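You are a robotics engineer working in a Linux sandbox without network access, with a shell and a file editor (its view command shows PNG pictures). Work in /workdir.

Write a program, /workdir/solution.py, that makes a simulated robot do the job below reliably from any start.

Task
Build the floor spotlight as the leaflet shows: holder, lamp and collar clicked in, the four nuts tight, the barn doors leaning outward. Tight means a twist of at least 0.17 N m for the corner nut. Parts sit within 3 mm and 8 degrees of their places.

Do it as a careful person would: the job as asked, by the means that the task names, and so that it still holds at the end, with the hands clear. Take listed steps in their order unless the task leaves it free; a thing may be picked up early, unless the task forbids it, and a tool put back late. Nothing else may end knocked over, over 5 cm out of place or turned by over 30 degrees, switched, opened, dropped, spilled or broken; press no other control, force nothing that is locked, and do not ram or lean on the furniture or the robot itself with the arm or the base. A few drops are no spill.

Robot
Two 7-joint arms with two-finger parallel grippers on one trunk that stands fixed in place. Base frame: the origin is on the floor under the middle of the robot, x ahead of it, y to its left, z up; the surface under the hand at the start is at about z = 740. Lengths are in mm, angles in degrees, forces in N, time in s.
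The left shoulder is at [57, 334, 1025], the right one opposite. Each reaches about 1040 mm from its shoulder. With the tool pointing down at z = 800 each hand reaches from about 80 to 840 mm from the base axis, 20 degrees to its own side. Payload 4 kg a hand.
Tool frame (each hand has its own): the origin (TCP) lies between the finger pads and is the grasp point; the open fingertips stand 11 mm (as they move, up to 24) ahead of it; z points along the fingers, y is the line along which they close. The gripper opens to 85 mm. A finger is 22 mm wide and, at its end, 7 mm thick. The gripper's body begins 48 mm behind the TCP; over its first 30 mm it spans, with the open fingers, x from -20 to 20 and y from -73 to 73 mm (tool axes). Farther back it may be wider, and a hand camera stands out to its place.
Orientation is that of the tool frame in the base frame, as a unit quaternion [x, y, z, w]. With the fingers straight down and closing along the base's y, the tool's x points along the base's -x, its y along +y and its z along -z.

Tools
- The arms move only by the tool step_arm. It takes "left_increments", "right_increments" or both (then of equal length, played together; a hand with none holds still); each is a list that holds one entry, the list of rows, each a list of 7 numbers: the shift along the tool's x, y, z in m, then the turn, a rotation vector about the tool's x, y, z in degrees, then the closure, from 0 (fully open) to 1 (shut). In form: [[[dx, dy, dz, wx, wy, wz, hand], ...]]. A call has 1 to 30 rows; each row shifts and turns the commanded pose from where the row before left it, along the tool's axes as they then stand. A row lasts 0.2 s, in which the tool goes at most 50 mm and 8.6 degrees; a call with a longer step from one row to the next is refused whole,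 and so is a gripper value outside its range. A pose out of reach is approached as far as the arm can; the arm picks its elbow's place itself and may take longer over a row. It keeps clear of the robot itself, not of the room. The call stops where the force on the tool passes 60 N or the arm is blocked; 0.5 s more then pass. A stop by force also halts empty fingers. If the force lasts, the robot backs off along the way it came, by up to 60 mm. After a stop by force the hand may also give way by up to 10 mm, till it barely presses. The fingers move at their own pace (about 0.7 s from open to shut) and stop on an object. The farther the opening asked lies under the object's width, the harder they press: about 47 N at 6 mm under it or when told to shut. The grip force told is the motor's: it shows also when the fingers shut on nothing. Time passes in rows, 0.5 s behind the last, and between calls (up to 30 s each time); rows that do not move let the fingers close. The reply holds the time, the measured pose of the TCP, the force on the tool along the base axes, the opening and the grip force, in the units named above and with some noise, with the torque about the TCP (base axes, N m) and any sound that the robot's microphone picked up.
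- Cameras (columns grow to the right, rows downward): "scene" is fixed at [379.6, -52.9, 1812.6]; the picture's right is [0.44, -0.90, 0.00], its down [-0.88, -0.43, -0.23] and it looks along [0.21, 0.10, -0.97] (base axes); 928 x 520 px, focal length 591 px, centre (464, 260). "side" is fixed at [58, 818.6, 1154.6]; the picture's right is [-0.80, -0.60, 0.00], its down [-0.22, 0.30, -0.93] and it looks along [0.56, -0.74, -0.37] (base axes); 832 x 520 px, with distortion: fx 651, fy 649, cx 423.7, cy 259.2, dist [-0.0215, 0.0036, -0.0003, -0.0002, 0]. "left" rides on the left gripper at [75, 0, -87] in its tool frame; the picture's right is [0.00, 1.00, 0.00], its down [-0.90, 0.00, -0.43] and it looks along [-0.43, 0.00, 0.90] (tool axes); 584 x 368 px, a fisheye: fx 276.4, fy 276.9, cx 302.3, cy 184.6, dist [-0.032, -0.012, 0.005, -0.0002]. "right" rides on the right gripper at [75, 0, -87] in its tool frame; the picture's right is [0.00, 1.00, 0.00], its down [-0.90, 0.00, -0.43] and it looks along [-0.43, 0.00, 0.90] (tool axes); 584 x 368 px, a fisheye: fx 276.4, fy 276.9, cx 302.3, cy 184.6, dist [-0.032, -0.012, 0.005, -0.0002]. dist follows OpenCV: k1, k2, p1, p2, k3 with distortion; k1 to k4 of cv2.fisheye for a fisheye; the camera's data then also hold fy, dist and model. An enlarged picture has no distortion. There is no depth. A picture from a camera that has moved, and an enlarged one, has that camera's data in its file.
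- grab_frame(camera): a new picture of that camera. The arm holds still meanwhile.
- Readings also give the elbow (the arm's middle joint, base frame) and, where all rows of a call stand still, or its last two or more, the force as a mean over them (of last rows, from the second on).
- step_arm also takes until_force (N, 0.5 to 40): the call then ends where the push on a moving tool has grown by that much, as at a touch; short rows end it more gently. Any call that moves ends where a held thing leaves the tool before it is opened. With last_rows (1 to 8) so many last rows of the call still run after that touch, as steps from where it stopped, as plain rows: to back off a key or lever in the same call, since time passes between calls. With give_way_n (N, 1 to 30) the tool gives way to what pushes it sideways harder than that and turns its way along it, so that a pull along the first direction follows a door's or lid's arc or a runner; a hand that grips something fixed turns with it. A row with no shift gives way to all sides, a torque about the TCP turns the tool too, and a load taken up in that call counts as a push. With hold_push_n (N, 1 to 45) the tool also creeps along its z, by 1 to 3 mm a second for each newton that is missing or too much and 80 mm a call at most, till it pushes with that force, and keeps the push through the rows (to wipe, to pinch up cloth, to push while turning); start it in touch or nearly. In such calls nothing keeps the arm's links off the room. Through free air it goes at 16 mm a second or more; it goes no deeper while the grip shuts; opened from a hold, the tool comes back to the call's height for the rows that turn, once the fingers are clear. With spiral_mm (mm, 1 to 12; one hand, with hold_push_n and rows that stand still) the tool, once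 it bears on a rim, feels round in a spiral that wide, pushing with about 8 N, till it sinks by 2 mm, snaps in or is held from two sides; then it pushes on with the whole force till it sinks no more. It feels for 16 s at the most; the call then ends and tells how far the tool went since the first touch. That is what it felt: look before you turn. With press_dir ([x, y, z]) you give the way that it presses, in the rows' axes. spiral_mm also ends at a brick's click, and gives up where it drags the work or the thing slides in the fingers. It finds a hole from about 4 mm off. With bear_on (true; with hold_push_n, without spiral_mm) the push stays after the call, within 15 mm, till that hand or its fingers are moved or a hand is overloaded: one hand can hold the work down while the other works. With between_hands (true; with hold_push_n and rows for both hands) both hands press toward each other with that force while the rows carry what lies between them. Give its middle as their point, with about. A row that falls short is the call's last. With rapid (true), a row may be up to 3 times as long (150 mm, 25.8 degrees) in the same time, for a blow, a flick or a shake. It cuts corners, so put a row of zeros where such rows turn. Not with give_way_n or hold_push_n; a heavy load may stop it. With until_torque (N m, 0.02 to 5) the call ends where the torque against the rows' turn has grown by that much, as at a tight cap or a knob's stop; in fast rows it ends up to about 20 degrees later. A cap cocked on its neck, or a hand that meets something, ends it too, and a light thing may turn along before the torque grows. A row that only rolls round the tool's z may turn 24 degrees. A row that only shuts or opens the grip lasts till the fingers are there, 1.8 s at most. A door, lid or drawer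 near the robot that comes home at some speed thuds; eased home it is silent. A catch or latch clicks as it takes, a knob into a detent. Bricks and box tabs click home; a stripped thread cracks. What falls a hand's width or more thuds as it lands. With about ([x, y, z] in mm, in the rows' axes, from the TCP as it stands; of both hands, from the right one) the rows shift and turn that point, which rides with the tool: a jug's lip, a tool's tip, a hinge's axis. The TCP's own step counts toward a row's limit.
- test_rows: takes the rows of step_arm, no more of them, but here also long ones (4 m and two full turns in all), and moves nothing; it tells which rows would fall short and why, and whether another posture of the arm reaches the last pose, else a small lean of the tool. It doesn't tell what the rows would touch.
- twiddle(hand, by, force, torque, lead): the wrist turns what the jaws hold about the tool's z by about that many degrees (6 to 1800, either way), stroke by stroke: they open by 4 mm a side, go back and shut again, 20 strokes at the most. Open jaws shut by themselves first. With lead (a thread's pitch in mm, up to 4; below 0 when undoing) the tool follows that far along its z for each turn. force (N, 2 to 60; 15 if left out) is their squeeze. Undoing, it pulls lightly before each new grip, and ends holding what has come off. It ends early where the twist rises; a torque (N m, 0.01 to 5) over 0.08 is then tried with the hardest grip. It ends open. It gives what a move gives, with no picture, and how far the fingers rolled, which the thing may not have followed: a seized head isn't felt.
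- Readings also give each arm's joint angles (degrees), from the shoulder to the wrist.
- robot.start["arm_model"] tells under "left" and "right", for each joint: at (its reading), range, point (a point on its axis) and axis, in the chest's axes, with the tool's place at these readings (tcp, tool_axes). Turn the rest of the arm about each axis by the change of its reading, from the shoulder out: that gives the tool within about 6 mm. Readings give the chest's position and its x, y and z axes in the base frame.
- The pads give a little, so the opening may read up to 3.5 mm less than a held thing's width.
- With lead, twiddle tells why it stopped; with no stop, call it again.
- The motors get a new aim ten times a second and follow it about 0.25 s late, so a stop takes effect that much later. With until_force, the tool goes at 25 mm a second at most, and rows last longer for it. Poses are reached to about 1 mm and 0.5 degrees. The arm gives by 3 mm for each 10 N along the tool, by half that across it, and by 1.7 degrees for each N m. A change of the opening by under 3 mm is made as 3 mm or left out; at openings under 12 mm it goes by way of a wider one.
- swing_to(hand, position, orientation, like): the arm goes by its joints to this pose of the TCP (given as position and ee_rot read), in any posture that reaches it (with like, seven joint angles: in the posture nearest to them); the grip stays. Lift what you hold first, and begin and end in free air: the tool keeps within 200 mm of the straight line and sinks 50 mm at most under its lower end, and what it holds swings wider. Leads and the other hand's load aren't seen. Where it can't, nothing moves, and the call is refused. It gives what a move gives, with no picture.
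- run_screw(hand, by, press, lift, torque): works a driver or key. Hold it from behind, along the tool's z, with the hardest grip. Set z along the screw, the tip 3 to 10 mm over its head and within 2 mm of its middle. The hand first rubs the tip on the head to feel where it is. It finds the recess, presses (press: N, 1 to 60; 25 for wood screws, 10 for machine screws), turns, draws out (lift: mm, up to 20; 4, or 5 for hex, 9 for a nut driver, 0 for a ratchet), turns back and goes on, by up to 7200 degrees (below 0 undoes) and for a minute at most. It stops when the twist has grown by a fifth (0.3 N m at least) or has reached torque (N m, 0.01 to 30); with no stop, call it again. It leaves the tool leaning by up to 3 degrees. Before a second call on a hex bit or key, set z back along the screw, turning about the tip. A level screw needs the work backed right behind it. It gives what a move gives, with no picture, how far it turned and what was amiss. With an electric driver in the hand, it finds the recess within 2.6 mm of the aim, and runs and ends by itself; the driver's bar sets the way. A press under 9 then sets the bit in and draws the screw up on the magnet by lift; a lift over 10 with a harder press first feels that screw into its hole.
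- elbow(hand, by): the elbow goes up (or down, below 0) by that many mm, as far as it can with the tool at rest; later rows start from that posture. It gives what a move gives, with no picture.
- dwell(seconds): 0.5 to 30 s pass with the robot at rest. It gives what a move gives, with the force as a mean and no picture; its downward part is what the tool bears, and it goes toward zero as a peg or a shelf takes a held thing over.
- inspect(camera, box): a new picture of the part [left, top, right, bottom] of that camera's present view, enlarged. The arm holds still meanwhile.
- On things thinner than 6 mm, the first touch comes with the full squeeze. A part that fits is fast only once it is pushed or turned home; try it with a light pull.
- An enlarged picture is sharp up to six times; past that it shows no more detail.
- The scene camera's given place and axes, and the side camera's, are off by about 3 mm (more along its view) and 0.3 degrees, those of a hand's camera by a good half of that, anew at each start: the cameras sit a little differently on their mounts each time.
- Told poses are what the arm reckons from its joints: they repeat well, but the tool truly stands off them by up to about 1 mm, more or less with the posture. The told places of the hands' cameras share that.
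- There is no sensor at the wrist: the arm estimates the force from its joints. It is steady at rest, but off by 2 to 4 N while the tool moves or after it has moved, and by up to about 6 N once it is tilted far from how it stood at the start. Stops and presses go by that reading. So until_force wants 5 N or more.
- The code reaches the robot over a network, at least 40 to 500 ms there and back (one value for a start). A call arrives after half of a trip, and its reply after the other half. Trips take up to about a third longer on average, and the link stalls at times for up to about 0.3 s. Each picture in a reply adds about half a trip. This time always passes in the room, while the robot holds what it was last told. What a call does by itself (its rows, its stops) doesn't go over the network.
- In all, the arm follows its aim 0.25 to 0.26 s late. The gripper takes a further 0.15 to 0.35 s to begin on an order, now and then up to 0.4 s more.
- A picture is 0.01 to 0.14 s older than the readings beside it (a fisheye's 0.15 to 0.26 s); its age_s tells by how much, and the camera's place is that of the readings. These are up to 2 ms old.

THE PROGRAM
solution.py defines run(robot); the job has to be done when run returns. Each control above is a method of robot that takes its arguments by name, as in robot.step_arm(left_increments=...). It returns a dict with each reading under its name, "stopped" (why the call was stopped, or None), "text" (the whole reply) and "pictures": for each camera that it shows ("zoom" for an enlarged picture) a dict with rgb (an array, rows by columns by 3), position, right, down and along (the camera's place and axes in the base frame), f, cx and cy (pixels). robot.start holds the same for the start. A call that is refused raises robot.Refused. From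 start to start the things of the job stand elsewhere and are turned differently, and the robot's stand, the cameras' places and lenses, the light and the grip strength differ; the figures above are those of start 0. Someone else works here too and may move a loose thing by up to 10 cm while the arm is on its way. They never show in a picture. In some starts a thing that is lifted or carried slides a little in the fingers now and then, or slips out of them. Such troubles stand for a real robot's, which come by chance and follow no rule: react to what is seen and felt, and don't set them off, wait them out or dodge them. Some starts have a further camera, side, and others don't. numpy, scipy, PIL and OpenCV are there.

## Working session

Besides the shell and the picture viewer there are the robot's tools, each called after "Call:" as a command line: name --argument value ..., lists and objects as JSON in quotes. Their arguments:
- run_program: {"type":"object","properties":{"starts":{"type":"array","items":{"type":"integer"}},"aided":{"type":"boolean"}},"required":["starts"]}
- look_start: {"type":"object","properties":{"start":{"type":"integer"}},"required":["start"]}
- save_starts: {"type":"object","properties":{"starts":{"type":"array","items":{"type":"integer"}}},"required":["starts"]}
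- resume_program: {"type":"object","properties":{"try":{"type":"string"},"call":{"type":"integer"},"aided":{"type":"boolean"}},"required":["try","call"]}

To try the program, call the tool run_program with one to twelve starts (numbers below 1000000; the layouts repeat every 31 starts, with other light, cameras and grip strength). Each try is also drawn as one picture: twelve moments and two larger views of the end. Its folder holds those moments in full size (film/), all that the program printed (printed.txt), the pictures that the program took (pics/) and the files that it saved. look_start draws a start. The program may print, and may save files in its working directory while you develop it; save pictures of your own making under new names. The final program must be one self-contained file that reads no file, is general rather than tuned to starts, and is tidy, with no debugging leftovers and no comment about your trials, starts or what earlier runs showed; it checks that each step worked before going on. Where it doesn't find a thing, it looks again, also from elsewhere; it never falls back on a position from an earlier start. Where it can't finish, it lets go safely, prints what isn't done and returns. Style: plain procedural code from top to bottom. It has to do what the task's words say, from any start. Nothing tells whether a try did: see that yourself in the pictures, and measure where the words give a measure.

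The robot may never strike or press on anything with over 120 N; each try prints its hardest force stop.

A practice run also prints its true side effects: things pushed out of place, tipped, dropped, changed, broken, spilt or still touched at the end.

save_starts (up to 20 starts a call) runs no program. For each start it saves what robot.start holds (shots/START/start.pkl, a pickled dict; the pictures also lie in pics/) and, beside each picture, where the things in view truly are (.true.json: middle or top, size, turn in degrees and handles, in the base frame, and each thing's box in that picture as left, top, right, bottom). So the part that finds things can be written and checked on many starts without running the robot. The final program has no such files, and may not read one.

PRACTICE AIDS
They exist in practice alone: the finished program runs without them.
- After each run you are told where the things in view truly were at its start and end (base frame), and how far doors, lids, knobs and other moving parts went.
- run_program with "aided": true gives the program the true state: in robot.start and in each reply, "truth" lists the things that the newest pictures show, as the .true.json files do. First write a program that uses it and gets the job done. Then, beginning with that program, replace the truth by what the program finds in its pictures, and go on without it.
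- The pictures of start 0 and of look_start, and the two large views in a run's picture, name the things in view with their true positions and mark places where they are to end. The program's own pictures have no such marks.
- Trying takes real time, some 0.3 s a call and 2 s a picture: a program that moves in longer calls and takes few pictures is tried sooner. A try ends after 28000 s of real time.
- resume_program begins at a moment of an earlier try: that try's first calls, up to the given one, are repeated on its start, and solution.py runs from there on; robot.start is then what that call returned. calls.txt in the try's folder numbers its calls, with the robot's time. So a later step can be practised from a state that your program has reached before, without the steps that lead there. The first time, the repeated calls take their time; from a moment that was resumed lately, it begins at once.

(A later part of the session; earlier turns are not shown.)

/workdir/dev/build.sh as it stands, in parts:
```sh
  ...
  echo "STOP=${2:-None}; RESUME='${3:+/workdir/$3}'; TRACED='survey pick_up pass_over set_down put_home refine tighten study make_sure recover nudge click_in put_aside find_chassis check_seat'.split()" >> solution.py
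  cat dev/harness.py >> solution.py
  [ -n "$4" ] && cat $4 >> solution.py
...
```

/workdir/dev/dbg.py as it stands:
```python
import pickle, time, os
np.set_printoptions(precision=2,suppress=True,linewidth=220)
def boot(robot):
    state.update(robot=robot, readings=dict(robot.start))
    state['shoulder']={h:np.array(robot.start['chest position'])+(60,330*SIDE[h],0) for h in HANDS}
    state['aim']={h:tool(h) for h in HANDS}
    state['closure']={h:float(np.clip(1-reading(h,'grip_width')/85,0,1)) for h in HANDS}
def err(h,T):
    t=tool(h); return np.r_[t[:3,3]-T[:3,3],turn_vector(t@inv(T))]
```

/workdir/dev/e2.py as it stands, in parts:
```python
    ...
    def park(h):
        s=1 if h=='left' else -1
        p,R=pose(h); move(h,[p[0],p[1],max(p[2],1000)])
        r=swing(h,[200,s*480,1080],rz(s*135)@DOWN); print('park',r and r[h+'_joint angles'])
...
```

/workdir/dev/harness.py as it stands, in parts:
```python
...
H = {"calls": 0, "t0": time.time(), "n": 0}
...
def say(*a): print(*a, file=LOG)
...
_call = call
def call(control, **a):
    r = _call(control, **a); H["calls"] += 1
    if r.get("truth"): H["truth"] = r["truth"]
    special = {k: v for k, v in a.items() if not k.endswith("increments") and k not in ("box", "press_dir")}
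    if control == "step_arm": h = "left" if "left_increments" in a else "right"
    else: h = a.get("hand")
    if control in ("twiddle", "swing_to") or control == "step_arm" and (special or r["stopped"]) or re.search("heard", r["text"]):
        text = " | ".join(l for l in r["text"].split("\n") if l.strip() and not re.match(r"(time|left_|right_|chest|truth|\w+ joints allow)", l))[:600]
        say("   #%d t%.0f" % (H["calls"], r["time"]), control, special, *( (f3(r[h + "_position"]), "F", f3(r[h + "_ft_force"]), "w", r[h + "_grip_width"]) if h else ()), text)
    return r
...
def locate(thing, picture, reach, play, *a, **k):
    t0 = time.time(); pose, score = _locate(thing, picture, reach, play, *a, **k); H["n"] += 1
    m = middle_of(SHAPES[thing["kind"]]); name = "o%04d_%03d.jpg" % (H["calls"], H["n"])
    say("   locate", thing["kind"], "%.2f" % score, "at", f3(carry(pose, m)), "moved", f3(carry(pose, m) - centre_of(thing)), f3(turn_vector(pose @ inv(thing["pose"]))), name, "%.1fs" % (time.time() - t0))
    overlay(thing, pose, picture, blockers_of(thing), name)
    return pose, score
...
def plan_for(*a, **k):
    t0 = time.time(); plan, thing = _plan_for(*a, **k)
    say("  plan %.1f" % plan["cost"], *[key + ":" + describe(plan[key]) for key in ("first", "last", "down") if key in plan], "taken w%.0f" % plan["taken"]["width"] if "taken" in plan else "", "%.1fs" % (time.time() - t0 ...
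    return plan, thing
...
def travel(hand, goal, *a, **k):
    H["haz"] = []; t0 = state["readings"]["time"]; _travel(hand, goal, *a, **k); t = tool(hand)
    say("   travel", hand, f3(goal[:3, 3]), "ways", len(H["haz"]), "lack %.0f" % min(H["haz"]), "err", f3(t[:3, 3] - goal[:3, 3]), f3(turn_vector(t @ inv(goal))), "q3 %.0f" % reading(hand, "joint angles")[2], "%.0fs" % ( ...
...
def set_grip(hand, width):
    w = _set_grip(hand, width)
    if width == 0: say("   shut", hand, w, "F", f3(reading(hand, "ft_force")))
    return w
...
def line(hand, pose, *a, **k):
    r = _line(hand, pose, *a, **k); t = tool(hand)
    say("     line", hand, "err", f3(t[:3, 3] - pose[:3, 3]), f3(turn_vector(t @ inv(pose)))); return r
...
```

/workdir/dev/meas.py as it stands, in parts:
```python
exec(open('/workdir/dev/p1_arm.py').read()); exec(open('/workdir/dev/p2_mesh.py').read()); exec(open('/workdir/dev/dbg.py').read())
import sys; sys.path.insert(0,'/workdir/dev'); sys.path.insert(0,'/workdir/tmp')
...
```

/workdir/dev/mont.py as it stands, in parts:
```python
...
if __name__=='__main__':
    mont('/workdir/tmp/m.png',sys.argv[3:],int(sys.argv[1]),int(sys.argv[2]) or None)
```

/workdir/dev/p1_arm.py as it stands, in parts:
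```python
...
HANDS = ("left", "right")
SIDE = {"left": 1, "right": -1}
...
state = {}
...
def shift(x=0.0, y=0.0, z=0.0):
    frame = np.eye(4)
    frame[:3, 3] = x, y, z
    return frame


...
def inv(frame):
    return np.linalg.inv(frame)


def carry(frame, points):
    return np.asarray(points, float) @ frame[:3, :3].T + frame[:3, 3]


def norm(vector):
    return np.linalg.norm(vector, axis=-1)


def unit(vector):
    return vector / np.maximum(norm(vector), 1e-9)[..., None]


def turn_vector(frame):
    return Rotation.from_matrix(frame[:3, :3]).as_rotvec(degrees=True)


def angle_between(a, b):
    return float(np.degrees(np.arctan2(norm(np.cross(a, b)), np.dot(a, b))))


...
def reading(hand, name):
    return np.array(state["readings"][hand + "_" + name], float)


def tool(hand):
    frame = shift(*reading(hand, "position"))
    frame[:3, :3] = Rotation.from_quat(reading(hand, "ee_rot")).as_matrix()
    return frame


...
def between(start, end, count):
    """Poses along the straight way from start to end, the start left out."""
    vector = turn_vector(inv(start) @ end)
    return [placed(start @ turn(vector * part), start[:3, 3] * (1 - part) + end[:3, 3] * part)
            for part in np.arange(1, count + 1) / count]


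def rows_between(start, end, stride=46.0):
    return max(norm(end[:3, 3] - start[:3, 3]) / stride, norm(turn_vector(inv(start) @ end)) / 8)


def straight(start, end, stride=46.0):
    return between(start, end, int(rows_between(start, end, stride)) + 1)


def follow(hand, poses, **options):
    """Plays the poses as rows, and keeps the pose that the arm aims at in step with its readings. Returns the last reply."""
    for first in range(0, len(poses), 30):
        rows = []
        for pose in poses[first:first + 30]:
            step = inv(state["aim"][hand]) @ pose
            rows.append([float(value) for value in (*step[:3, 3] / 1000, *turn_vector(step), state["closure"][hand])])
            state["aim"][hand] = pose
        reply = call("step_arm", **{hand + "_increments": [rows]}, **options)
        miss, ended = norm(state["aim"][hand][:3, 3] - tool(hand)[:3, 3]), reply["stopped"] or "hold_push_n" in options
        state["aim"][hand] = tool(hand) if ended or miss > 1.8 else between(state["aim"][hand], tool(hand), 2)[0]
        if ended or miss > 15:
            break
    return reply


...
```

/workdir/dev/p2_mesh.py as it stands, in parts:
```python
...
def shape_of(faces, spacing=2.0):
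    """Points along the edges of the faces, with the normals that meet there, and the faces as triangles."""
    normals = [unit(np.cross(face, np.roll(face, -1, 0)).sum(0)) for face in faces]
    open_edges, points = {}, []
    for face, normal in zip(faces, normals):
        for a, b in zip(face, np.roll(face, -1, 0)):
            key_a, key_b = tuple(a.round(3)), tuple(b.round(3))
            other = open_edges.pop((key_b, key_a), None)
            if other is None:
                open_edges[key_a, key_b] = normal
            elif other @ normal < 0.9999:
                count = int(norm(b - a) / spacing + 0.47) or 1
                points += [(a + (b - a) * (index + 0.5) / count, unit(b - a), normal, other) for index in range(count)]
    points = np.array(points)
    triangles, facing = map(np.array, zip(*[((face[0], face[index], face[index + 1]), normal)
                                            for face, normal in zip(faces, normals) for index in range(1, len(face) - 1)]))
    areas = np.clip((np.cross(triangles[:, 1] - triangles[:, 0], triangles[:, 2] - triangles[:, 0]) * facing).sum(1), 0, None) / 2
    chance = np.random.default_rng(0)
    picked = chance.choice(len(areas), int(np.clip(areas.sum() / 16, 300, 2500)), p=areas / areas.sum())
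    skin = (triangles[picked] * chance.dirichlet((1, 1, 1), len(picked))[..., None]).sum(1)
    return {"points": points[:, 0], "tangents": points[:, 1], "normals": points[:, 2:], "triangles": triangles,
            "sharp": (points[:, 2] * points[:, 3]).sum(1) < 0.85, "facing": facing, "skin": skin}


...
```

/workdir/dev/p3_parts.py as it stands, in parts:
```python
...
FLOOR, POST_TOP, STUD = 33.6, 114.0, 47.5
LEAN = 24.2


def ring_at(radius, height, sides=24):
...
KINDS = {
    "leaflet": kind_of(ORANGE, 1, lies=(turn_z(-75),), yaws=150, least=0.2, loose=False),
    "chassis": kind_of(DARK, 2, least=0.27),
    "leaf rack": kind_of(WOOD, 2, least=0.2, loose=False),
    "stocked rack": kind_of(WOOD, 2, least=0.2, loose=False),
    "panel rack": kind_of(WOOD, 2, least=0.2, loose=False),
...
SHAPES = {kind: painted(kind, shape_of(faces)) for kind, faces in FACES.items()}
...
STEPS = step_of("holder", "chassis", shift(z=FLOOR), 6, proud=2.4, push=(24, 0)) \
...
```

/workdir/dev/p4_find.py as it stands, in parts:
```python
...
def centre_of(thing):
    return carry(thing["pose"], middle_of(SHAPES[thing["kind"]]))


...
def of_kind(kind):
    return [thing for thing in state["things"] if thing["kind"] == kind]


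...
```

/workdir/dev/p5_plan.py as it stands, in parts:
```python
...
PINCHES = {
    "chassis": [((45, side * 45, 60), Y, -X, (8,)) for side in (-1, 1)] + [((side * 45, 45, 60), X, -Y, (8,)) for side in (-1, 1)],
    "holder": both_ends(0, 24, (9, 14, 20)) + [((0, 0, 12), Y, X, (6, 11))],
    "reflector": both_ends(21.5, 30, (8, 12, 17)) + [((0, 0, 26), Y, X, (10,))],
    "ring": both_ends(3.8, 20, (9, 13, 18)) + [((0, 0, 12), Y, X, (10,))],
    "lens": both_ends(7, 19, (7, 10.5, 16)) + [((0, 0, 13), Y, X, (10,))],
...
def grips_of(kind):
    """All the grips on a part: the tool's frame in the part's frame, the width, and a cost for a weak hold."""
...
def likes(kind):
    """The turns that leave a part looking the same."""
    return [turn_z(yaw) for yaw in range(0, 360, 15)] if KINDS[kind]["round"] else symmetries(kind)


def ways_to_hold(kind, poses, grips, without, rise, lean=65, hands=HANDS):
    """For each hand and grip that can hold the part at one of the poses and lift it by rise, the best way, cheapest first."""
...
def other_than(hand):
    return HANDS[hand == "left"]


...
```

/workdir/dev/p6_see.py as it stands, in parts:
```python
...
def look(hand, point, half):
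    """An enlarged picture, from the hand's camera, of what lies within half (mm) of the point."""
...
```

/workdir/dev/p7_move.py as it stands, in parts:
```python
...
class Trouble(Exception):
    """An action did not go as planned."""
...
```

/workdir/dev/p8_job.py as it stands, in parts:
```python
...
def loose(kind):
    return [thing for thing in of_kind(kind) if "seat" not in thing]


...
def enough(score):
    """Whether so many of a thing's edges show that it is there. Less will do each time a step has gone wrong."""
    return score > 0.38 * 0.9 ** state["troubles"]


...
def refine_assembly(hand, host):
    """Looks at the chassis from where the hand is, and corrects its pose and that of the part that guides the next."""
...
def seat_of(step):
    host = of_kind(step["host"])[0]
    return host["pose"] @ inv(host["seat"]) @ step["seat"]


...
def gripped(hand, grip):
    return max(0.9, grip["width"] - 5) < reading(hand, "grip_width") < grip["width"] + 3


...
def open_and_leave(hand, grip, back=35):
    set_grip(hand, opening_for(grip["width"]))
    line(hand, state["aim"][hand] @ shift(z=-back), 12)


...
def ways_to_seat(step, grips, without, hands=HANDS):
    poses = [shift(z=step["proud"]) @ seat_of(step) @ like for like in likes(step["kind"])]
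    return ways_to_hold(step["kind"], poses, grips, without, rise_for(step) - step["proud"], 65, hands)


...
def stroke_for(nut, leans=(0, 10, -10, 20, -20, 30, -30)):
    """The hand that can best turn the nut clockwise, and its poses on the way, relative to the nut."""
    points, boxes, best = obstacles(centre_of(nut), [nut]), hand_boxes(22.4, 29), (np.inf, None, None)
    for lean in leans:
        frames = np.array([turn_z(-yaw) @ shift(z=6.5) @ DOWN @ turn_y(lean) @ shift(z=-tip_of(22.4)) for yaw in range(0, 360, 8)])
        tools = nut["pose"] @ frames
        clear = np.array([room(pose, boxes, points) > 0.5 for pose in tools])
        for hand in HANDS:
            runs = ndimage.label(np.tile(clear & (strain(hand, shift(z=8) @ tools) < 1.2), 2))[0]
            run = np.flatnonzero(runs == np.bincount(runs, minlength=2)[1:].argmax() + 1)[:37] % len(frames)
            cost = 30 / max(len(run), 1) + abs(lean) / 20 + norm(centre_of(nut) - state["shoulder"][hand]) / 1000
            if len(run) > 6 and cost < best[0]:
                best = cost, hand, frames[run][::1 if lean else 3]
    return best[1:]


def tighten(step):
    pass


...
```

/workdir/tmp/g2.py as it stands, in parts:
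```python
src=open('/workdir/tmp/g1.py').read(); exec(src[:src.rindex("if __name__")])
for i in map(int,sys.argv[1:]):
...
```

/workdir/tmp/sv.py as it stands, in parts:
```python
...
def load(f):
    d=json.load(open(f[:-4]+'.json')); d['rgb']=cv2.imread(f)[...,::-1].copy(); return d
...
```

```bash
cd /workdir; grep -v "line \|^STEP" runs/023_start0/log.txt | cut -c1-260 | head -95
```

```text
  plan 1.2 first:right lean8 w22 gap25 gc0.6 last:right lean8 w22 gap8 gc0.6  3.1s
   travel right [585.9 -160.4 865.5] ways 2 lack 0 err [-1.1 -0.5 -0.8] [-0.0 -0.3 -0.1] q3 -17 4s
  > refine #281 t556 real564
   locate nut 0.84 at [598.4 -200.8 747.2] moved [-6.9 1.2 0.2] [-0.0 0.0 -0.1] o0283_001.jpg 0.0s
   locate nut 0.64 at [579.2 -141.9 747.6] moved [-6.8 1.2 0.6] [-0.1 0.0 -0.0] o0283_002.jpg 0.0s
  plan -1.9 first:left lean0 w22 gap19 gc0.6 last:left lean0 w22 gap7 gc0.6  2.9s
   travel right [197.0 -706.0 960.0] ways 1 lack 0 err [0.5 -0.3 -0.3] [-0.3 0.2 -0.0] q3 33 10s
   travel left [579.2 -141.8 865.8] ways 2 lack 0 err [-0.5 -0.8 -0.4] [-0.0 -0.2 0.1] q3 -12 9s
  > refine #289 t579 real582
   locate nut 0.88 at [580.5 -141.9 747.4] moved [1.3 0.1 -0.2] [0.0 0.0 0.0] o0291_003.jpg 0.0s
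  plan -1.9 first:left lean0 w22 gap19 gc0.6 last:left lean0 w22 gap7 gc0.6  3.0s
  > pick_up #291 t581 real586
   travel left [580.5 -141.8 795.6] ways 1 lack 0 err [-0.3 0.2 -0.8] [0.1 -0.0 0.1] q3 -14 2s
   locate nut 0.00 at [580.5 -141.9 747.4] moved [0.0 0.0 -0.0] [-0.0 0.0 -0.0] o0295_004.jpg 0.0s
  !! pick_up the nut is not where it was
  > recover #295 t589 real593
  > study #295 t589 real593
   travel left [197.0 706.0 960.0] ways 2 lack 0 err [0.3 -0.3 -0.7] [-0.1 0.1 -0.1] q3 2 10s
   travel right [580.5 -141.9 1010.0] ways 1 lack 0 err [0.1 -0.1 -0.5] [-0.2 -0.2 0.1] q3 2 6s
  plan 1.1 first:left lean0 w22 gap25 gc0.6 last:left lean0 w22 gap7 gc0.6  2.9s
   travel right [197.0 -706.0 960.0] ways 1 lack 0 err [0.7 0.5 -0.1] [0.2 -0.1 0.2] q3 32 10s
   travel left [545.6 -49.6 865.1] ways 2 lack 0 err [-0.1 1.1 -0.9] [0.1 -0.0 -0.4] q3 -37 8s
  > refine #309 t629 real622
   locate nut 0.83 at [546.2 -50.7 746.9] moved [0.5 -1.1 -0.1] [0.0 0.0 0.1] o0311_005.jpg 0.0s
  plan -1.9 first:left lean0 w22 gap25 gc0.6 last:left lean0 w22 gap7 gc0.6  2.9s
  > pick_up #311 t631 real626
   travel left [546.2 -50.7 795.1] ways 1 lack 0 err [0.3 -0.4 -0.5] [0.1 0.1 0.1] q3 -36 2s
   locate nut 0.86 at [546.1 -51.1 746.9] moved [-0.1 -0.3 -0.1] [0.0 -0.0 -0.0] o0315_006.jpg 0.0s
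   #317 t642 step_arm {'until_force': 8} [546.0 -51.5 764.8] F [-0.1 0.8 -0.6] w 30.0 
   shut left 22.0 F [0.2 1.0 -0.3]
   locate nut 0.88 at [546.4 -50.5 786.8] moved [0.0 0.3 0.2] [1.5 -0.4 -0.0] o0321_007.jpg 0.0s
  plan 0.0 last:left lean1 w22 gap7 gc0.6  0.0s
  > put_home #321 t647 real643
   travel left [564.2 140.1 909.3] ways 2 lack 0 err [-0.3 0.1 0.4] [0.0 -0.3 -0.0] q3 -24 5s
   locate chassis 0.82 at [623.8 109.4 805.6] moved [0.2 -0.0 0.2] [0.0 0.0 0.4] o0324_008.jpg 0.0s
   locate nut 0.79 at [564.0 140.7 891.7] moved [0.2 0.1 0.0] [0.2 0.5 0.0] o0326_009.jpg 0.0s
   #331 t662 step_arm {'until_force': 8} [564.0 139.2 893.0] F [-2.4 2.3 6.3] w 22.0 
  > check_seat #333 t665 real669
   locate nut 0.90 at [564.3 139.7 875.2] moved [0.2 0.1 0.0] [-0.2 -0.1 0.0] o0335_010.jpg 0.0s
   locate nut 0.89 at [564.2 139.8 875.0] moved [0.3 -0.1 0.3] [-0.1 0.1 0.0] o0335_011.jpg 0.0s
STROKE left 12 264
   travel left [563.9 139.8 923.1] ways 1 lack 0 err [-0.0 0.0 0.6] [-0.1 -0.2 -0.1] q3 12 5s
   locate chassis 0.63 at [623.6 108.6 805.3] moved [-0.2 -0.7 -0.3] [-0.0 0.0 -0.2] o0339_012.jpg 0.1s
   #341 t678 step_arm {'until_force': 6} [564.3 138.9 891.9] F [-0.1 0.4 -0.5] w 30.4 
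   shut left 21.6 F [-0.6 0.0 -0.3]
   #343 t685 step_arm {'until_torque': 0.2} [564.1 139.4 891.5] F [-2.3 1.4 -0.8] w 21.6 stopped in row 12 (left hand): the torque grew by the amount asked; the commanded pose is now the measured one
  stroke total 264 shut [3.0 28.0 -4.0] F[-0.6 0.0 -0.3] end [-8.0 -6.0 -6.0] F[-1.9 1.7 -0.8] open [-11.0 -2.0 -4.0] F[-1.6 1.9 -0.9] t 688.1
   shut left 21.2 F [-1.6 0.5 -1.0]
   #348 t700 step_arm {'until_torque': 0.2} [563.6 139.1 891.3] F [-0.8 0.0 -1.4] w 21.2 
  stroke total 528 shut [1.0 -12.0 -6.0] F[-1.6 0.5 -1.0] end [-17.0 -8.0 4.0] F[-0.8 0.8 -1.4] open [1.0 -3.0 12.0] F[-0.4 0.5 -0.8] t 702.6
   shut left 21.6 F [0.8 1.3 -0.3]
   #353 t712 step_arm {'until_torque': 0.2} [564.7 139.6 891.5] F [1.2 0.6 0.0] w 21.6 stopped in row 6 (left hand): the torque grew by the amount asked; the commanded pose is now the measured one
  stroke total 600 shut [-12.0 -13.0 6.0] F[0.8 1.3 -0.3] end [7.0 6.0 -10.0] F[0.4 0.4 -0.7] open [20.0 0.0 -10.0] F[-0.5 -0.5 -2.0] t 714.3
   shut left 22.0 F [0.8 -0.7 0.1]
   #358 t722 step_arm {'until_torque': 0.2} [564.0 139.2 891.0] F [0.3 -2.7 -0.2] w 22.0 
  stroke total 864 shut [25.0 -6.0 -14.0] F[0.8 -0.7 0.1] end [-19.0 -24.0 -3.0] F[-1.3 -1.4 -0.1] open [-3.0 -21.0 -9.0] F[-0.9 0.5 -0.7] t 725.2
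   shut left 21.6 F [-0.7 0.9 -0.7]
   #363 t733 step_arm {'until_torque': 0.2} [564.1 139.4 892.2] F [0.0 0.8 0.3] w 21.6 stopped in row 3 (left hand): the torque grew by the amount asked; the commanded pose is now the measured one
  stroke total 912 shut [-16.0 -11.0 -7.0] F[-0.7 0.9 -0.7] end [-12.0 -12.0 -5.0] F[-0.5 0.6 -0.7] open [-11.0 -8.0 -3.0] F[-0.8 0.7 -0.9] t 736.2
   shut left 22.0 F [-0.4 0.4 -0.3]
   #368 t744 step_arm {'until_torque': 0.2} [564.1 139.4 890.9] F [-0.8 -0.8 -1.4] w 22.0 
  stroke total 1176 shut [-9.0 -1.0 -7.0] F[-0.4 0.4 -0.3] end [-7.0 15.0 -4.0] F[-0.5 0.0 -1.4] open [-5.0 6.0 -3.0] F[-1.0 0.3 -1.2] t 746.9
   shut left 21.6 F [-0.3 1.1 -0.9]
   #373 t759 step_arm {'until_torque': 0.2} [563.9 139.4 891.1] F [-1.6 -2.1 -0.2] w 21.6 
  stroke total 1440 shut [-9.0 -5.0 4.0] F[-0.3 1.1 -0.9] end [-2.0 5.0 -9.0] F[-1.8 0.1 -0.1] open [20.0 25.0 -11.0] F[-0.3 -0.1 -0.8] t 761.8
   shut left 21.2 F [-0.1 0.2 -0.6]
   #378 t773 step_arm {'until_torque': 0.2} [563.8 139.4 891.1] F [-0.9 0.3 -2.8] w 21.2 
  stroke total 1704 shut [7.0 -16.0 -12.0] F[-0.1 0.2 -0.6] end [-16.0 10.0 -5.0] F[-0.4 1.5 -2.7] open [-7.0 1.0 -3.0] F[-0.4 1.6 -1.6] t 775.6
   shut left 21.6 F [-1.2 0.8 -0.7]
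   #383 t786 step_arm {'until_torque': 0.2} [563.6 139.3 891.1] F [-0.6 -1.4 -2.0] w 21.6 
  stroke total 1968 shut [-7.0 9.0 -14.0] F[-1.2 0.8 -0.7] end [-15.0 11.0 -8.0] F[-0.7 0.2 -2.0] open [-29.0 -11.0 -11.0] F[-1.5 1.4 -2.4] t 789.3
   shut left 22.0 F [-0.9 0.7 -0.1]
  shut [-1.0 -20.0 -8.0] F[-0.9 0.7 -0.1]
   slow 1992 [-19.0 6.0 -8.0] F[2.3 1.7 0.1]
   slow 2016 [1.0 -10.0 -10.0] F[2.6 1.2 -0.8]
   slow 2040 [-29.0 -26.0 -1.0] F[1.1 3.7 -0.7]
   slow 2064 [-3.0 -22.0 2.0] F[2.4 1.5 0.3]
   slow 2088 [19.0 -25.0 -6.0] F[4.1 1.2 -0.9]
   slow 2112 [8.0 -37.0 2.0] F[3.7 1.2 -0.5]
   slow 2136 [14.0 1.0 5.0] F[5.3 -0.3 -0.7]
   slow 2160 [17.0 -41.0 6.0] F[4.9 -0.5 -0.7]
   slow 2184 [12.0 -4.0 8.0] F[4.8 -0.6 -1.1]
   slow 2208 [-16.0 -26.0 12.0] F[5.0 -0.1 -2.6]
   slow 2232 [-3.0 -10.0 -2.0] F[-0.2 -2.7 -0.1]
  open [-3.0 -5.0 -2.0] F[-0.5 0.3 -1.2]
  > recover #399 t818 real942
STROKE left 12 264
   travel left [563.9 139.3 922.8] ways 2 lack 0 err [-0.7 0.9 0.5] [0.2 0.2 -0.1] q3 72 10s
   locate chassis 0.62 at [623.8 108.9 805.3] moved [0.2 0.2 -0.0] [0.0 0.0 -0.0] o0404_013.jpg 0.1s
   #406 t834 step_arm {'until_force': 6} [563.9 139.5 891.6] F [-0.3 0.9 -0.1] w 29.6 
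   shut left 21.2 F [-0.5 2.1 0.4]
   #408 t841 step_arm {'until_torque': 0.2} [564.1 139.7 892.3] F [0.8 1.8 3.2] w 22.0 
  stroke total 264 shut [-22.0 7.0 8.0] F[-0.5 2.1 0.4] end [11.0 20.0 9.0] F[1.5 1.1 2.1] open [13.0 2.0 4.0] F[-1.2 -0.9 -2.2] t 845.3
   shut left 21.6 F [-1.3 1.2 0.6]
   #413 t856 step_arm {'until_torque': 0.2} [563.7 139.4 892.3] F [-2.4 1.2 0.6] w 22.0 
```

```bash
cd /workdir; grep -c heard runs/023_start0/log.txt; grep heard runs/023_start0/log.txt | cut -c1-250; awk 'NR>100' runs/023_start0/log.txt | grep "stroke total\|until_torque" | sed -e 's/step_arm {.until_torque.: 0.2}//; s/(left hand): the torque grew by the amount asked; the commanded pose is now the measured one//' | cut -c1-170 | sed -n 1,44p; python3 - <<'EOF'
import re,numpy as np
L=open('/workdir/runs/023_start0/log.txt').read().split('STROKE')[1:]
for s in L:
    z=[float(m) for m in re.findall(r'slow \d+ \[\S+ \S+ (\S+)\]',s)]
    e=[(float(a),float(b),float(c)) for a,b,c in re.findall(r'shut \[\S+ \S+ (\S+)\].*end \[\S+ \S+ (\S+)\].*open \[\S+ \S+ (\S+)\]',s)]
    print(z, np.mean(e,0).round(1), np.std(e,0).round(1), s.count('torque grew'), len(e))
EOF
```

```text
0
   #408 t841  [564.1 139.7 892.3] F [0.8 1.8 3.2] w 22.0 
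  stroke total 264 shut [-22.0 7.0 8.0] F[-0.5 2.1 0.4] end [11.0 20.0 9.0] F[1.5 1.1 2.1] open [13.0 2.0 4.0] F[-1.2 -0.9 -2.2] t 845.3
   #413 t856  [563.7 139.4 892.3] F [-2.4 1.2 0.6] w 22.0 
  stroke total 528 shut [-10.0 -18.0 -1.0] F[-1.3 1.2 0.6] end [-6.0 -4.0 -2.0] F[-1.5 1.7 2.5] open [-11.0 -19.0 3.0] F[-1.5 0.8 0.0] t 859.0
   #418 t870  [564.2 139.8 892.4] F [-1.4 -1.7 -0.2] w 22.0 
  stroke total 792 shut [1.0 29.0 -11.0] F[-0.6 0.1 -0.8] end [44.0 10.0 -7.0] F[-0.6 -1.8 1.2] open [13.0 -6.0 -8.0] F[-1.2 -0.5 -0.5] t 872.6
   #423 t880  [564.1 140.2 891.6] F [-2.9 1.4 -2.0] w 21.2 stopped in row 3 
  stroke total 792 shut [31.0 -24.0 -7.0] F[-1.3 -0.9 1.1] end [-5.0 7.0 -16.0] F[-2.7 3.3 -2.1] open [5.0 -13.0 -7.0] F[-1.3 0.4 0.1] t 883.0
   #428 t887  [564.1 139.9 892.2] F [-0.3 1.7 1.1] w 21.2 stopped in row 3 
  stroke total 792 shut [12.0 -23.0 -15.0] F[-0.9 0.6 -1.0] end [-8.0 26.0 -5.0] F[-1.3 3.3 1.2] open [-14.0 -3.0 1.0] F[-0.5 1.5 -1.3] t 889.7
   #433 t894  [564.0 140.2 891.6] F [-2.2 0.6 -1.6] w 21.6 stopped in row 3 
  stroke total 792 shut [-31.0 12.0 5.0] F[-0.9 2.2 -0.6] end [-4.0 -4.0 5.0] F[-1.4 2.3 -1.5] open [-8.0 -20.0 2.0] F[-3.0 1.0 -1.8] t 896.6
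   #438 t904  [564.9 140.3 892.3] F [-0.4 0.7 1.1] w 22.0 
  stroke total 1056 shut [-11.0 29.0 -5.0] F[-1.3 1.1 -1.4] end [-17.0 -20.0 -13.0] F[1.4 1.2 0.7] open [-1.0 1.0 -7.0] F[-1.1 0.6 -0.7] t 907.4
   #443 t915  [564.1 139.4 891.1] F [0.2 1.0 -1.0] w 21.2 stopped in row 3 
  stroke total 1056 shut [8.0 -15.0 -8.0] F[0.7 0.9 -1.1] end [-5.0 -28.0 -2.0] F[-0.4 0.8 -1.1] open [-4.0 -6.0 -2.0] F[-1.1 0.6 -1.0] t 917.9
   #448 t922  [564.0 140.4 891.6] F [-0.6 0.4 -1.1] w 21.2 stopped in row 3 
  stroke total 1056 shut [4.0 -11.0 -5.0] F[-1.6 0.4 1.0] end [21.0 -22.0 6.0] F[-0.9 1.2 -1.3] open [17.0 -9.0 5.0] F[-1.3 -0.5 -1.5] t 924.6
   #453 t929  [564.2 139.6 891.0] F [-0.5 0.1 0.1] w 21.6 stopped in row 5 
  stroke total 1128 shut [-12.0 13.0 -17.0] F[0.2 0.8 0.4] end [-8.0 0.0 3.0] F[-1.9 -0.5 0.4] open [3.0 -9.0 -10.0] F[-1.4 0.6 0.7] t 932.5
   #458 t937  [563.7 140.2 891.2] F [-2.3 2.5 -1.0] w 21.2 stopped in row 3 
  stroke total 1128 shut [-48.0 11.0 -7.0] F[-1.7 2.0 1.2] end [-7.0 -12.0 -6.0] F[-2.4 3.6 -1.1] open [9.0 -2.0 -1.0] F[-1.5 -0.2 -0.7] t 940.5
   #463 t949  [564.0 139.7 891.9] F [-0.4 2.8 -1.0] w 21.2 stopped in row 12 
  stroke total 1368 shut [-24.0 -12.0 7.0] F[-1.7 1.5 -2.3] end [-18.0 15.0 1.0] F[0.1 2.1 -1.0] open [-34.0 2.0 0.0] F[-0.5 2.6 -1.4] t 951.8
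   #468 t961  [564.2 139.2 890.8] F [0.0 0.1 -1.3] w 21.6 stopped in row 7 
  stroke total 1464 shut [17.0 -24.0 4.0] F[-2.1 0.2 -0.7] end [18.0 12.0 -6.0] F[0.3 0.2 -1.3] open [12.0 12.0 -3.0] F[-0.1 0.3 -1.1] t 963.4
   #473 t972  [564.1 139.8 892.5] F [-1.9 2.2 1.4] w 22.0 
  stroke total 1728 shut [4.0 -13.0 2.0] F[0.2 0.6 0.5] end [13.0 10.0 -9.0] F[-0.4 3.0 2.8] open [-1.0 -3.0 -10.0] F[-1.3 1.4 -0.8] t 974.8
   #478 t982  [564.0 140.1 891.3] F [-1.6 0.8 -0.1] w 21.6 stopped in row 3 
  stroke total 1752 shut [-4.0 -11.0 -2.0] F[-0.2 1.8 -1.5] end [-3.0 -19.0 -10.0] F[-0.7 1.6 0.0] open [-6.0 -14.0 -6.0] F[-1.5 0.8 -0.1] t 985.2
   #483 t990  [564.1 140.0 891.8] F [-1.9 2.2 -2.0] w 21.6 stopped in row 3 
  stroke total 1776 shut [-13.0 -19.0 4.0] F[-2.3 1.3 -0.6] end [-10.0 -45.0 3.0] F[-2.3 3.0 -2.1] open [-15.0 -5.0 -8.0] F[-0.7 2.0 -1.0] t 992.7
   #488 t1000  [565.4 141.6 892.7] F [-4.1 2.7 -0.1] w 21.6 
  stroke total 2016 shut [0.0 -35.0 9.0] F[-1.9 1.8 -1.3] end [1.0 4.0 13.0] F[-3.9 3.3 -0.6] open [-5.0 0.0 6.0] F[-1.5 0.4 -1.5] t 1003.5
   #528 t1085  [564.1 139.4 891.9] F [-1.3 0.8 -0.8] w 21.6 stopped in row 3 
  stroke total 24 shut [-5.0 -2.0 14.0] F[-1.1 1.1 -1.3] end [-4.0 -39.0 11.0] F[-1.8 -0.4 -1.0] open [-2.0 -18.0 1.0] F[-1.5 1.2 -0.6] t 1088.2
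   #533 t1096  [564.4 140.1 892.7] F [0.2 1.1 0.5] w 22.0 
  stroke total 288 shut [-23.0 -47.0 0.0] F[-0.8 2.1 -1.0] end [-7.0 -34.0 19.0] F[1.5 0.7 0.0] open [-2.0 -31.0 -1.0] F[-2.0 0.5 -0.2] t 1099.0
   #538 t1110  [563.8 139.6 892.2] F [-1.6 0.1 1.4] w 22.0 
  stroke total 552 shut [-11.0 9.0 -17.0] F[0.0 2.1 0.8] end [-30.0 -25.0 14.0] F[-0.8 -1.1 1.4] open [-22.0 -1.0 -3.0] F[-0.6 1.5 -0.3] t 1112.9
   #543 t1123  [563.0 139.7 891.2] F [-3.9 -0.5 -0.2] w 21.2 stopped in row 8 
  stroke total 696 shut [3.0 -9.0 -19.0] F[-1.5 -0.3 1.0] end [-5.0 4.0 -5.0] F[-2.7 0.1 -0.4] open [5.0 -6.0 0.0] F[-1.8 0.1 -0.4] t 1126.1
   #548 t1134  [564.2 139.6 891.0] F [-2.1 0.5 -2.3] w 21.6 stopped in row 7 
  stroke total 816 shut [9.0 -50.0 11.0] F[-1.9 0.0 -0.5] end [-11.0 -35.0 0.0] F[-1.3 0.2 -2.4] open [8.0 -41.0 2.0] F[-2.3 0.1 -2.3] t 1136.9
[-8.0, -10.0, -1.0, 2.0, -6.0, 2.0, 5.0, 6.0, 8.0, 12.0, -2.0] [-6.  -5.1 -4.7] [6.8 3.9 6.8] 3 9
[11.0, 15.0, 10.0, -21.0, 1.0, 2.0, 27.0, 10.0, -11.0, -5.0, 4.0, 10.0, 9.0, 6.0, -5.0, 3.0, 28.0, 27.0, 4.0, -1.0, 3.0, 18.0] [-2.3 -2.1 -2.4] [7.7 7.7 5.2] 11 17
[47.0, 24.0, -1.0, 25.0, 23.0, 42.0, 23.0, -3.0, 1.0, 12.0, 10.0] [ 1.8  8.  -1. ] [11.8 12.2  5.2] 5 12
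[30.0, 16.0, 17.0, 24.0, 29.0, 23.0, 4.0, 3.0, 16.0, 45.0, 15.0, -1.0, -6.0, 13.0, 11.0, 24.0, 19.0, -3.0, 19.0, 22.0, 17.0, 17.0] [3.6 9.3 1.1] [ 9. 11.  8.] 7 15
[-4.0, 13.0, 26.0, 14.0, 28.0, 5.0, 11.0, 10.0, 19.0, 20.0, 10.0] [4.5 2.2 3.3] [ 9.5 13.6 11. ] 6 13
[11.0, 26.0, 53.0, 48.0, 20.0, 6.0, 21.0, 36.0, 22.0, 20.0, -1.0] [3.7 2.1 4.3] [ 7.3 10.1  7.3] 17 23
[34.0, 33.0, 27.0, 19.0, 2.0, 3.0, 21.0, 54.0, 20.0, -5.0, 6.0, 25.0, 36.0, 51.0, 16.0, 3.0, -1.0, 21.0, 27.0, 9.0, 2.0, 23.0] [1.5 5.4 1. ] [5.8 8.5 5.6] 1 8
[20.0, 26.0, 20.0, 22.0, -6.0, 29.0, 39.0, 31.0, 6.0, 7.0, 21.0] [3.2 7.6 5. ] [ 8.7 10.9  7.3] 6 13
```

```bash
cd /workdir
python3 - <<'EOF'
def sub(f,a,b):
    s=open(f).read(); assert a in s,(f,a); open(f,'w').write(s.replace(a,b))
sub('dev/p1_arm.py','''    for first in range(0, len(poses), 30):
        rows = []
        for pose in poses[first:first + 30]:
            step = inv(state["aim"][hand]) @ pose
            rows.append([float(value) for value in (*step[:3, 3] / 1000, *turn_vector(step), state["closure"][hand])])
            state["aim"][hand] = pose
        reply = call("step_arm", **{hand + "_increments": [rows]}, **options)
        miss, ended = norm(state["aim"][hand][:3, 3] - tool(hand)[:3, 3]), reply["stopped"] or "hold_push_n" in options
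        state["aim"][hand] = tool(hand) if ended or miss > 1.8 else between(state["aim"][hand], tool(hand), 2)[0]
''','''    for first in range(0, len(poses), 26):
        path = [state["aim"][hand], *straight(state["aim"][hand], poses[first]), *poses[first + 1:first + 26]]
        steps = [inv(before) @ after for before, after in zip(path, path[1:])]
        rows = [[float(value) for value in (*step[:3, 3] / 1000, *turn_vector(step), state["closure"][hand])] for step in steps]
        reply = call("step_arm", **{hand + "_increments": [rows]}, **options)
        miss, ended = norm(path[-1][:3, 3] - tool(hand)[:3, 3]), reply["stopped"] or "hold_push_n" in options
        state["aim"][hand] = tool(hand) if ended or miss > 1.8 else between(path[-1], tool(hand), 2)[0]
''')
sub('dev/p8_job.py','''            if len(run) > 6 and cost < best[0]:
                best = cost, hand, frames[run][::1 if lean else 3]
    return best[1:]


def tighten(step):
    pass
''','''            if len(run) > 7 and cost < best[0]:
                best = cost, hand, frames[run], 1 if lean else 3
    if best[0] == np.inf:
        raise Trouble("the nut cannot be turned")
    return best[1:]


def twist_along(hand, poses):
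    """Grips the nut and turns it in short steps. Returns the greatest twist (N m) that it held against them."""
    call("dwell", seconds=1.5)
    rest = reading(hand, "torque")[2]
    set_grip(hand, 0)
    return max(follow(hand, [pose])[hand + "_torque"][2] - rest for pose in poses)


def tighten(nut):
    """Screws the nut down, stroke by stroke, till it lies on the mount and holds a twist well over the one asked for."""
    hand, frames, pace = stroke_for(nut)
    park(other_than(hand))
    set_grip(hand, 29)
    travel(hand, nut["pose"] @ frames[0] @ shift(z=-30))
    refine_assembly(hand, "chassis")
    poses, turned, twist = list(nut["pose"] @ frames), 0, 0.0
    line(hand, poses[0] @ shift(z=-20))
    line(hand, poses[0], 4, until_force=8)
    if rows_between(tool(hand), poses[0], 4) > 1:
        line(hand, poses[0] @ shift(z=-30), 12)
        raise Trouble("the fingers do not get round the nut")
    while turned < 4000:
        if nut.get("turned", 0) > 360 * 6:
            twist = twist_along(hand, poses[1:7])
            if twist > TIGHT + 0.08:
                break
            reply = follow(hand, poses[6::pace])
        else:
            set_grip(hand, 0)
            reply = follow(hand, poses[::pace])
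        if reply["stopped"] or not gripped(hand, {"width": 22.4}):
            break
        stroke = 8 * pace * (len(poses[::pace]) - 1)
        turned, nut["turned"] = turned + stroke, nut.get("turned", 0) + stroke
        set_grip(hand, 29)
        follow(hand, poses[::pace][::-1])
    open_and_leave(hand, {"width": 21}, 25)
    pose, score = locate(nut, look(hand, centre_of(nut), 30), 0, (0.5, 0.5, 3, 0.5, 0.5, 1))
    if twist <= TIGHT + 0.08 or not enough(score) or pose[2, 3] > nut["pose"][2, 3] + 2:
        raise Trouble("the nut is not tight")
''')
sub('dev/p8_job.py','(np.inf, None, None)','(np.inf,)')
sub('dev/p8_job.py','tighten(step)','tighten(step["part"])')
sub('dev/p3_parts.py','LEAN = 24.2\n','LEAN = 24.2\nTIGHT = 0.17\n')
sub('dev/harness.py','''    r = _call(control, **a); H["calls"] += 1
''','''    try: r = _call(control, **a)
    except state["robot"].Refused as e:
        say("  !! REFUSED", control, e); H["refused"] = H.get("refused", 0) + 1
        if H["refused"] > 2: raise KeyboardInterrupt
        raise
    H["calls"] += 1
''')
EOF
cat > tmp/g1.py <<'EOF'
import glob,sys
for f in sorted(glob.glob('/workdir/dev/p[1-9]_*.py'))+['/workdir/dev/dbg.py']: exec(open(f).read())
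state['grips']={}; state['shoulder']={h:np.array([60,330*SIDE[h],1024.8]) for h in HANDS}; state['hold']=None
def setup(i):
    _,state['things'],_,state['table']=pickle.load(open(f'/workdir/tmp/s{i}.pkl','rb'))
    state['meeting spots']=[np.array([x,y,980.]) for x in (430,520) for y in (-80,80)]
    state['chassis']=of_kind('chassis')[0]; state['chassis']['seat']=np.eye(4)
def desc(r):
    f=r['first']; t=angle_between((f['pose']@f['grip']['frame'])[:3,2],-Z)
    return '%s%s%.0f/w%.0f/g%.0f/c%.0f'%(f['hand'][0],'D' if 'last' in r else 'R' if 'down' in r else 'H',t,f['grip']['width'],f['gap'],r['cost'])
def why(step,t):
    k=step['kind']
    if not ways_to_seat(step,grips_of(k),[t]): return 'NOSEAT'
    return 'NONE' if ways_to_hold(k,[t['pose']@l for l in likes(k)],grips_of(k),[t],40) else 'NOPICK'
def seat(step,t): t.update(pose=seat_of(step),seat=step['seat'])
def upto(i,n):
    setup(i)
    for step in STEPS[:n]:
        if loose(step['kind']): seat(step,loose(step['kind'])[0])
def cached_grips():
    key=hash(open('/workdir/dev/p5_plan.py').read().split('def likes')[0]) if 0 else open('/workdir/dev/p5_plan.py').read().split('def likes')[0]
    try:
        k,g=pickle.load(open('/workdir/tmp/grips.pkl','rb')); assert k==key; state['grips']=g
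    except Exception:
        t0=time.time()
        for k in PINCHES: grips_of(k)
        print({k:len(v) for k,v in state['grips'].items()},time.time()-t0); pickle.dump((key,state['grips']),open('/workdir/tmp/grips.pkl','wb'))
cached_grips()
if __name__=='__main__':
  for i in map(int,sys.argv[1:]):
    setup(i); out=[]; t0=time.time()
    for step in STEPS:
        k=step['kind']
        if not loose(k): continue
        r,t=plan_for(step)
        if t is None:
            t=loose(k)[0]; out.append(k[:4]+':'+why(step,t)+str(centre_of(t).round().astype(int))+'t%.0f'%angle_between(t['pose'][:3,2],Z))
        elif 'last' not in r or r['cost']>4.5: out.append(k[:4]+':'+desc(r))
        seat(step,t)
    print(i,' '.join(out),int(time.time()-t0),flush=True)
EOF
export OMP_NUM_THREADS=1 OPENBLAS_NUM_THREADS=1; python3 tmp/g1.py; (timeout 560 python3 tmp/g1.py $(seq 0 15) > tmp/a.txt 2>&1 &  timeout 560 python3 tmp/g1.py $(seq 16 30) > tmp/b.txt 2>&1; wait); cat tmp/a.txt tmp/b.txt
```

```text
{'chassis': 44, 'holder': 176, 'reflector': 154, 'ring': 154, 'lens': 154, 'nut': 176, 'lamp': 172, 'louvred panel': 180, 'plain panel': 180, 'mount': 22, 'collar': 148, 'filter': 176, 'leaf': 560} 2.3212640285491943
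0 lamp:lH0/w13/g16/c8 ring:lR30/w56/g7/c6 leaf:lH8/w30/g25/c8 leaf:lH8/w30/g19/c8 leaf:rH8/w30/g13/c9 leaf:rH8/w30/g6/c8 32
1 lamp:rD60/w15/g2/c7 ring:lR30/w56/g22/c6 leaf:lH8/w30/g25/c8 leaf:lH8/w30/g15/c8 leaf:lH17/w30/g20/c10 leaf:NOPICK[849 240 744]t114 27
2 lamp:lH17/w13/g25/c8 leaf:lH8/w30/g13/c8 leaf:lH1/w30/g5/c9 leaf:lH1/w30/g2/c10 leaf:lH8/w30/g2/c11 29
3 lamp:NOPICK[390 654 747]t90 leaf:lH8/w30/g25/c8 leaf:lH8/w30/g11/c8 leaf:lH0/w30/g25/c14 leaf:NOPICK[282 562 744]t114 23
4 lamp:lH8/w13/g8/c9 leaf:lH8/w30/g25/c8 leaf:lH8/w30/g25/c8 leaf:rH8/w30/g4/c9 leaf:NONE[548 489 744]t114 29
5 hold:lR30/w24/g25/c6 lamp:lH8/w13/g25/c8 ring:lR60/w56/g25/c7 leaf:lH16/w30/g25/c8 leaf:lH8/w30/g25/c9 leaf:lH19/w59/g4/c15 leaf:NOPICK[711 371 742]t73 23
6 lamp:lH8/w13/g12/c8 leaf:lH8/w30/g24/c8 leaf:lH20/w30/g6/c9 leaf:lH17/w30/g25/c10 leaf:lH8/w30/g2/c11 27
7 lamp:NOPICK[825 -43 747]t90 leaf:lH8/w30/g25/c8 leaf:lH8/w30/g24/c9 leaf:lH18/w30/g23/c8 leaf:lH0/w30/g25/c8 27
8 lamp:NOPICK[579 392 747]t90 leaf:rH0/w30/g9/c8 leaf:lH8/w30/g17/c8 leaf:lH11/w30/g24/c8 leaf:lH8/w30/g25/c15 27
9 lamp:lH8/w13/g4/c9 leaf:lH8/w30/g25/c8 leaf:lH31/w30/g12/c8 leaf:rH15/w30/g11/c10 leaf:NOPICK[464 479 742]t73 26
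10 lamp:lH17/w13/g2/c10 leaf:lH8/w30/g25/c8 leaf:rH0/w30/g22/c9 leaf:NOPICK[665 336 745]t114 leaf:NONE[755 583 744]t114 28
11 lamp:lH0/w13/g13/c8 leaf:lH8/w30/g25/c8 leaf:lH8/w30/g25/c8 leaf:lH8/w30/g25/c8 leaf:NONE[763 295 745]t114 29
12 lamp:lH8/w13/g5/c9 filt:rR8/w58/g25/c5 leaf:lH8/w30/g25/c8 leaf:lH8/w30/g13/c9 leaf:rH4/w30/g24/c9 leaf:lH24/w30/g3/c11 31
13 lamp:lH8/w13/g18/c10 leaf:lH8/w30/g25/c8 leaf:lH8/w30/g25/c8 leaf:lH8/w30/g22/c10 leaf:NONE[740 636 744]t114 26
14 lamp:lH30/w13/g7/c10 leaf:lH8/w30/g24/c8 leaf:lH8/w30/g25/c8 leaf:lH8/w30/g4/c9 leaf:rH10/w30/g5/c10 29
15 lamp:lH45/w15/g4/c16 leaf:lH8/w30/g24/c8 leaf:lH0/w30/g25/c8 leaf:rH8/w30/g25/c9 leaf:lH0/w30/g20/c8 46
16 lamp:lH8/w15/g5/c14 ring:rH37/w56/g25/c9 leaf:lH8/w30/g25/c8 leaf:lH0/w30/g11/c9 leaf:NOPICK[298 453 744]t114 33
17 lamp:lH8/w13/g2/c10 leaf:lH8/w30/g25/c8 leaf:lH4/w30/g18/c9 leaf:lH60/w30/g25/c18 25
18 hold:lR30/w24/g16/c5 lamp:lH17/w13/g11/c8 ring:lR45/w56/g25/c6 leaf:lH8/w30/g25/c8 leaf:lH8/w30/g25/c8 leaf:lH0/w30/g9/c9 leaf:NOPICK[807 -16 744]t114 29
19 hold:lR30/w24/g8/c6 lamp:NOPICK[943 170 747]t90 leaf:lH8/w30/g25/c8 leaf:lH8/w30/g20/c8 leaf:NOSEAT[559   3 744]t114 leaf:NOPICK[832 196 744]t114 23
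20 lamp:rH45/w13/g11/c12 leaf:lH8/w30/g25/c8 leaf:lH8/w30/g16/c8 leaf:rH1/w30/g4/c9 leaf:NOPICK[607 174 742]t73 39
21 hold:lR30/w24/g25/c5 lamp:lH17/w13/g25/c8 leaf:lH8/w30/g25/c8 leaf:NOSEAT[519 -13 744]t114 leaf:rH8/w30/g4/c9 leaf:lH17/w59/g5/c15 24
22 lamp:rH8/w13/g25/c8 leaf:lH8/w30/g25/c8 leaf:lH17/w30/g5/c10 leaf:rH25/w59/g3/c16 leaf:NOPICK[816  37 744]t114 26
23 refl:lR30/w56/g22/c6 lamp:NONE[720 175 747]t90 leaf:lH8/w30/g16/c8 leaf:rH8/w30/g25/c8 leaf:lH30/w30/g25/c9 leaf:NOPICK[542 243 758]t52 45
24 lamp:lD60/w15/g10/c5 leaf:lH45/w30/g2/c11 leaf:lH17/w30/g25/c10 leaf:NOPICK[952 253 744]t114 leaf:NOPICK[669 291 745]t114 20
25 lamp:rH45/w13/g8/c11 leaf:lH8/w30/g25/c8 leaf:lH16/w30/g23/c8 leaf:lH45/w30/g16/c10 leaf:NONE[812 -65 744]t114 26
26 lamp:lH8/w13/g25/c8 leaf:lH8/w30/g25/c8 leaf:rH13/w30/g10/c8 leaf:lH22/w30/g10/c9 leaf:NONE[809 535 744]t114 29
27 lamp:lH17/w13/g15/c9 leaf:lH8/w30/g25/c8 leaf:lH8/w30/g25/c8 leaf:lH14/w59/g13/c13 leaf:lH8/w30/g2/c16 30
28 lamp:NOPICK[672 153 747]t90 leaf:lH8/w30/g25/c8 leaf:lH8/w30/g25/c8 leaf:lH8/w30/g25/c9 leaf:lH8/w30/g22/c8 29
29 lamp:rD60/w15/g6/c5 leaf:lH8/w30/g20/c8 leaf:lH8/w30/g25/c9 leaf:lH8/w30/g11/c8 leaf:lH38/w30/g25/c10 24
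30 lamp:lH8/w13/g23/c10 leaf:rH0/w30/g14/c8 leaf:lH0/w30/g25/c8 leaf:lH0/w30/g5/c9 leaf:lH17/w30/g25/c16 25
```

```bash
cd /workdir; cat > tmp/g3.py <<'EOF'
import sys; argv=sys.argv[1:]; __name__='x'
exec(open('/workdir/tmp/g1.py').read())
def top(c,half=130,px=300,extra=(),label=''):
    im=np.full((px,px,3),90,np.uint8); s=px/2/half
    P=lambda p:np.int32(np.stack([px/2-(p[...,1]-c[1])*s,px/2-(p[...,0]-c[0])*s],-1).round())
    cv2.fillPoly(im,[P(state['table'])],(225,225,225))
    tris=[]
    for t in state['things']:
        sh=SHAPES[t['kind']]; T=carry(t['pose'],sh['triangles']); n=sh['facing']@t['pose'][:3,:3].T
        col=np.array((60,130,190) if not KINDS[t['kind']]['loose'] else (0,220,240) if t['kind']=='lamp' else (200,120,90) if t['kind']=='leaf' else (120,120,120))
        tris+=[(a[:,2].mean(),a,col*(0.55+0.3*b[2]+0.25*b[0])+min(a[:,2].mean()-740,30)*1.5) for a,b in zip(T,n) if b[2]>0]
    for z,a,col in sorted(tris,key=lambda x:x[0]): cv2.fillConvexPoly(im,P(a),col.clip(0,255).tolist())
    for k,pose,col in extra:
        for u in P(carry(pose,SHAPES[k]['points'])): cv2.circle(im,tuple(map(int,u)),0,col)
    for h in HANDS:
        d=state['shoulder'][h][:2]-c[:2]; cv2.line(im,tuple(map(int,P(c[:2]+unit(d)*90))),tuple(map(int,P(c[:2]+unit(d)*130))),(0,0,255),1)
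    cv2.putText(im,label+' '+' '.join('%d'%norm(state['shoulder'][h][:2]-c[:2]) for h in HANDS),(3,14),0,.5,(0,0,200),1)
    cv2.rectangle(im,(0,0),(px-1,px-1),(0,0,0)); return im
def sheet(ims,cols=6):
    ims=ims+[ims[0]*0]*(-len(ims)%cols); cv2.imwrite('/workdir/tmp/m.png',np.vstack([np.hstack(ims[i:i+cols]) for i in range(0,len(ims),cols)]))
import re
def cases():
    for l in open('/workdir/tmp/cases.txt'):
        i=int(l.split()[0])
        for k,w,c in re.findall(r'(lamp|leaf):(NOPICK|NONE)\[([^\]]*)\]',l):
            c=np.array(c.split(),float); upto(i,2 if k=='lamp' else 16)
            t=min(loose(k),key=lambda t:norm(centre_of(t)-c))
            if k=='leaf':
                for n,o in enumerate([o for o in loose(k) if o is not t][:3]): seat(STEPS[16+n],o)
            yield i,w,t,STEPS[2 if k=='lamp' else 19]
if argv==['draw']: sheet([top(centre_of(t),label='%d %s'%(i,w)) for i,w,t,step in cases()])
EOF
cat tmp/a.txt tmp/b.txt > tmp/cases.txt; python3 tmp/g3.py draw
```

```text
(no output)
```

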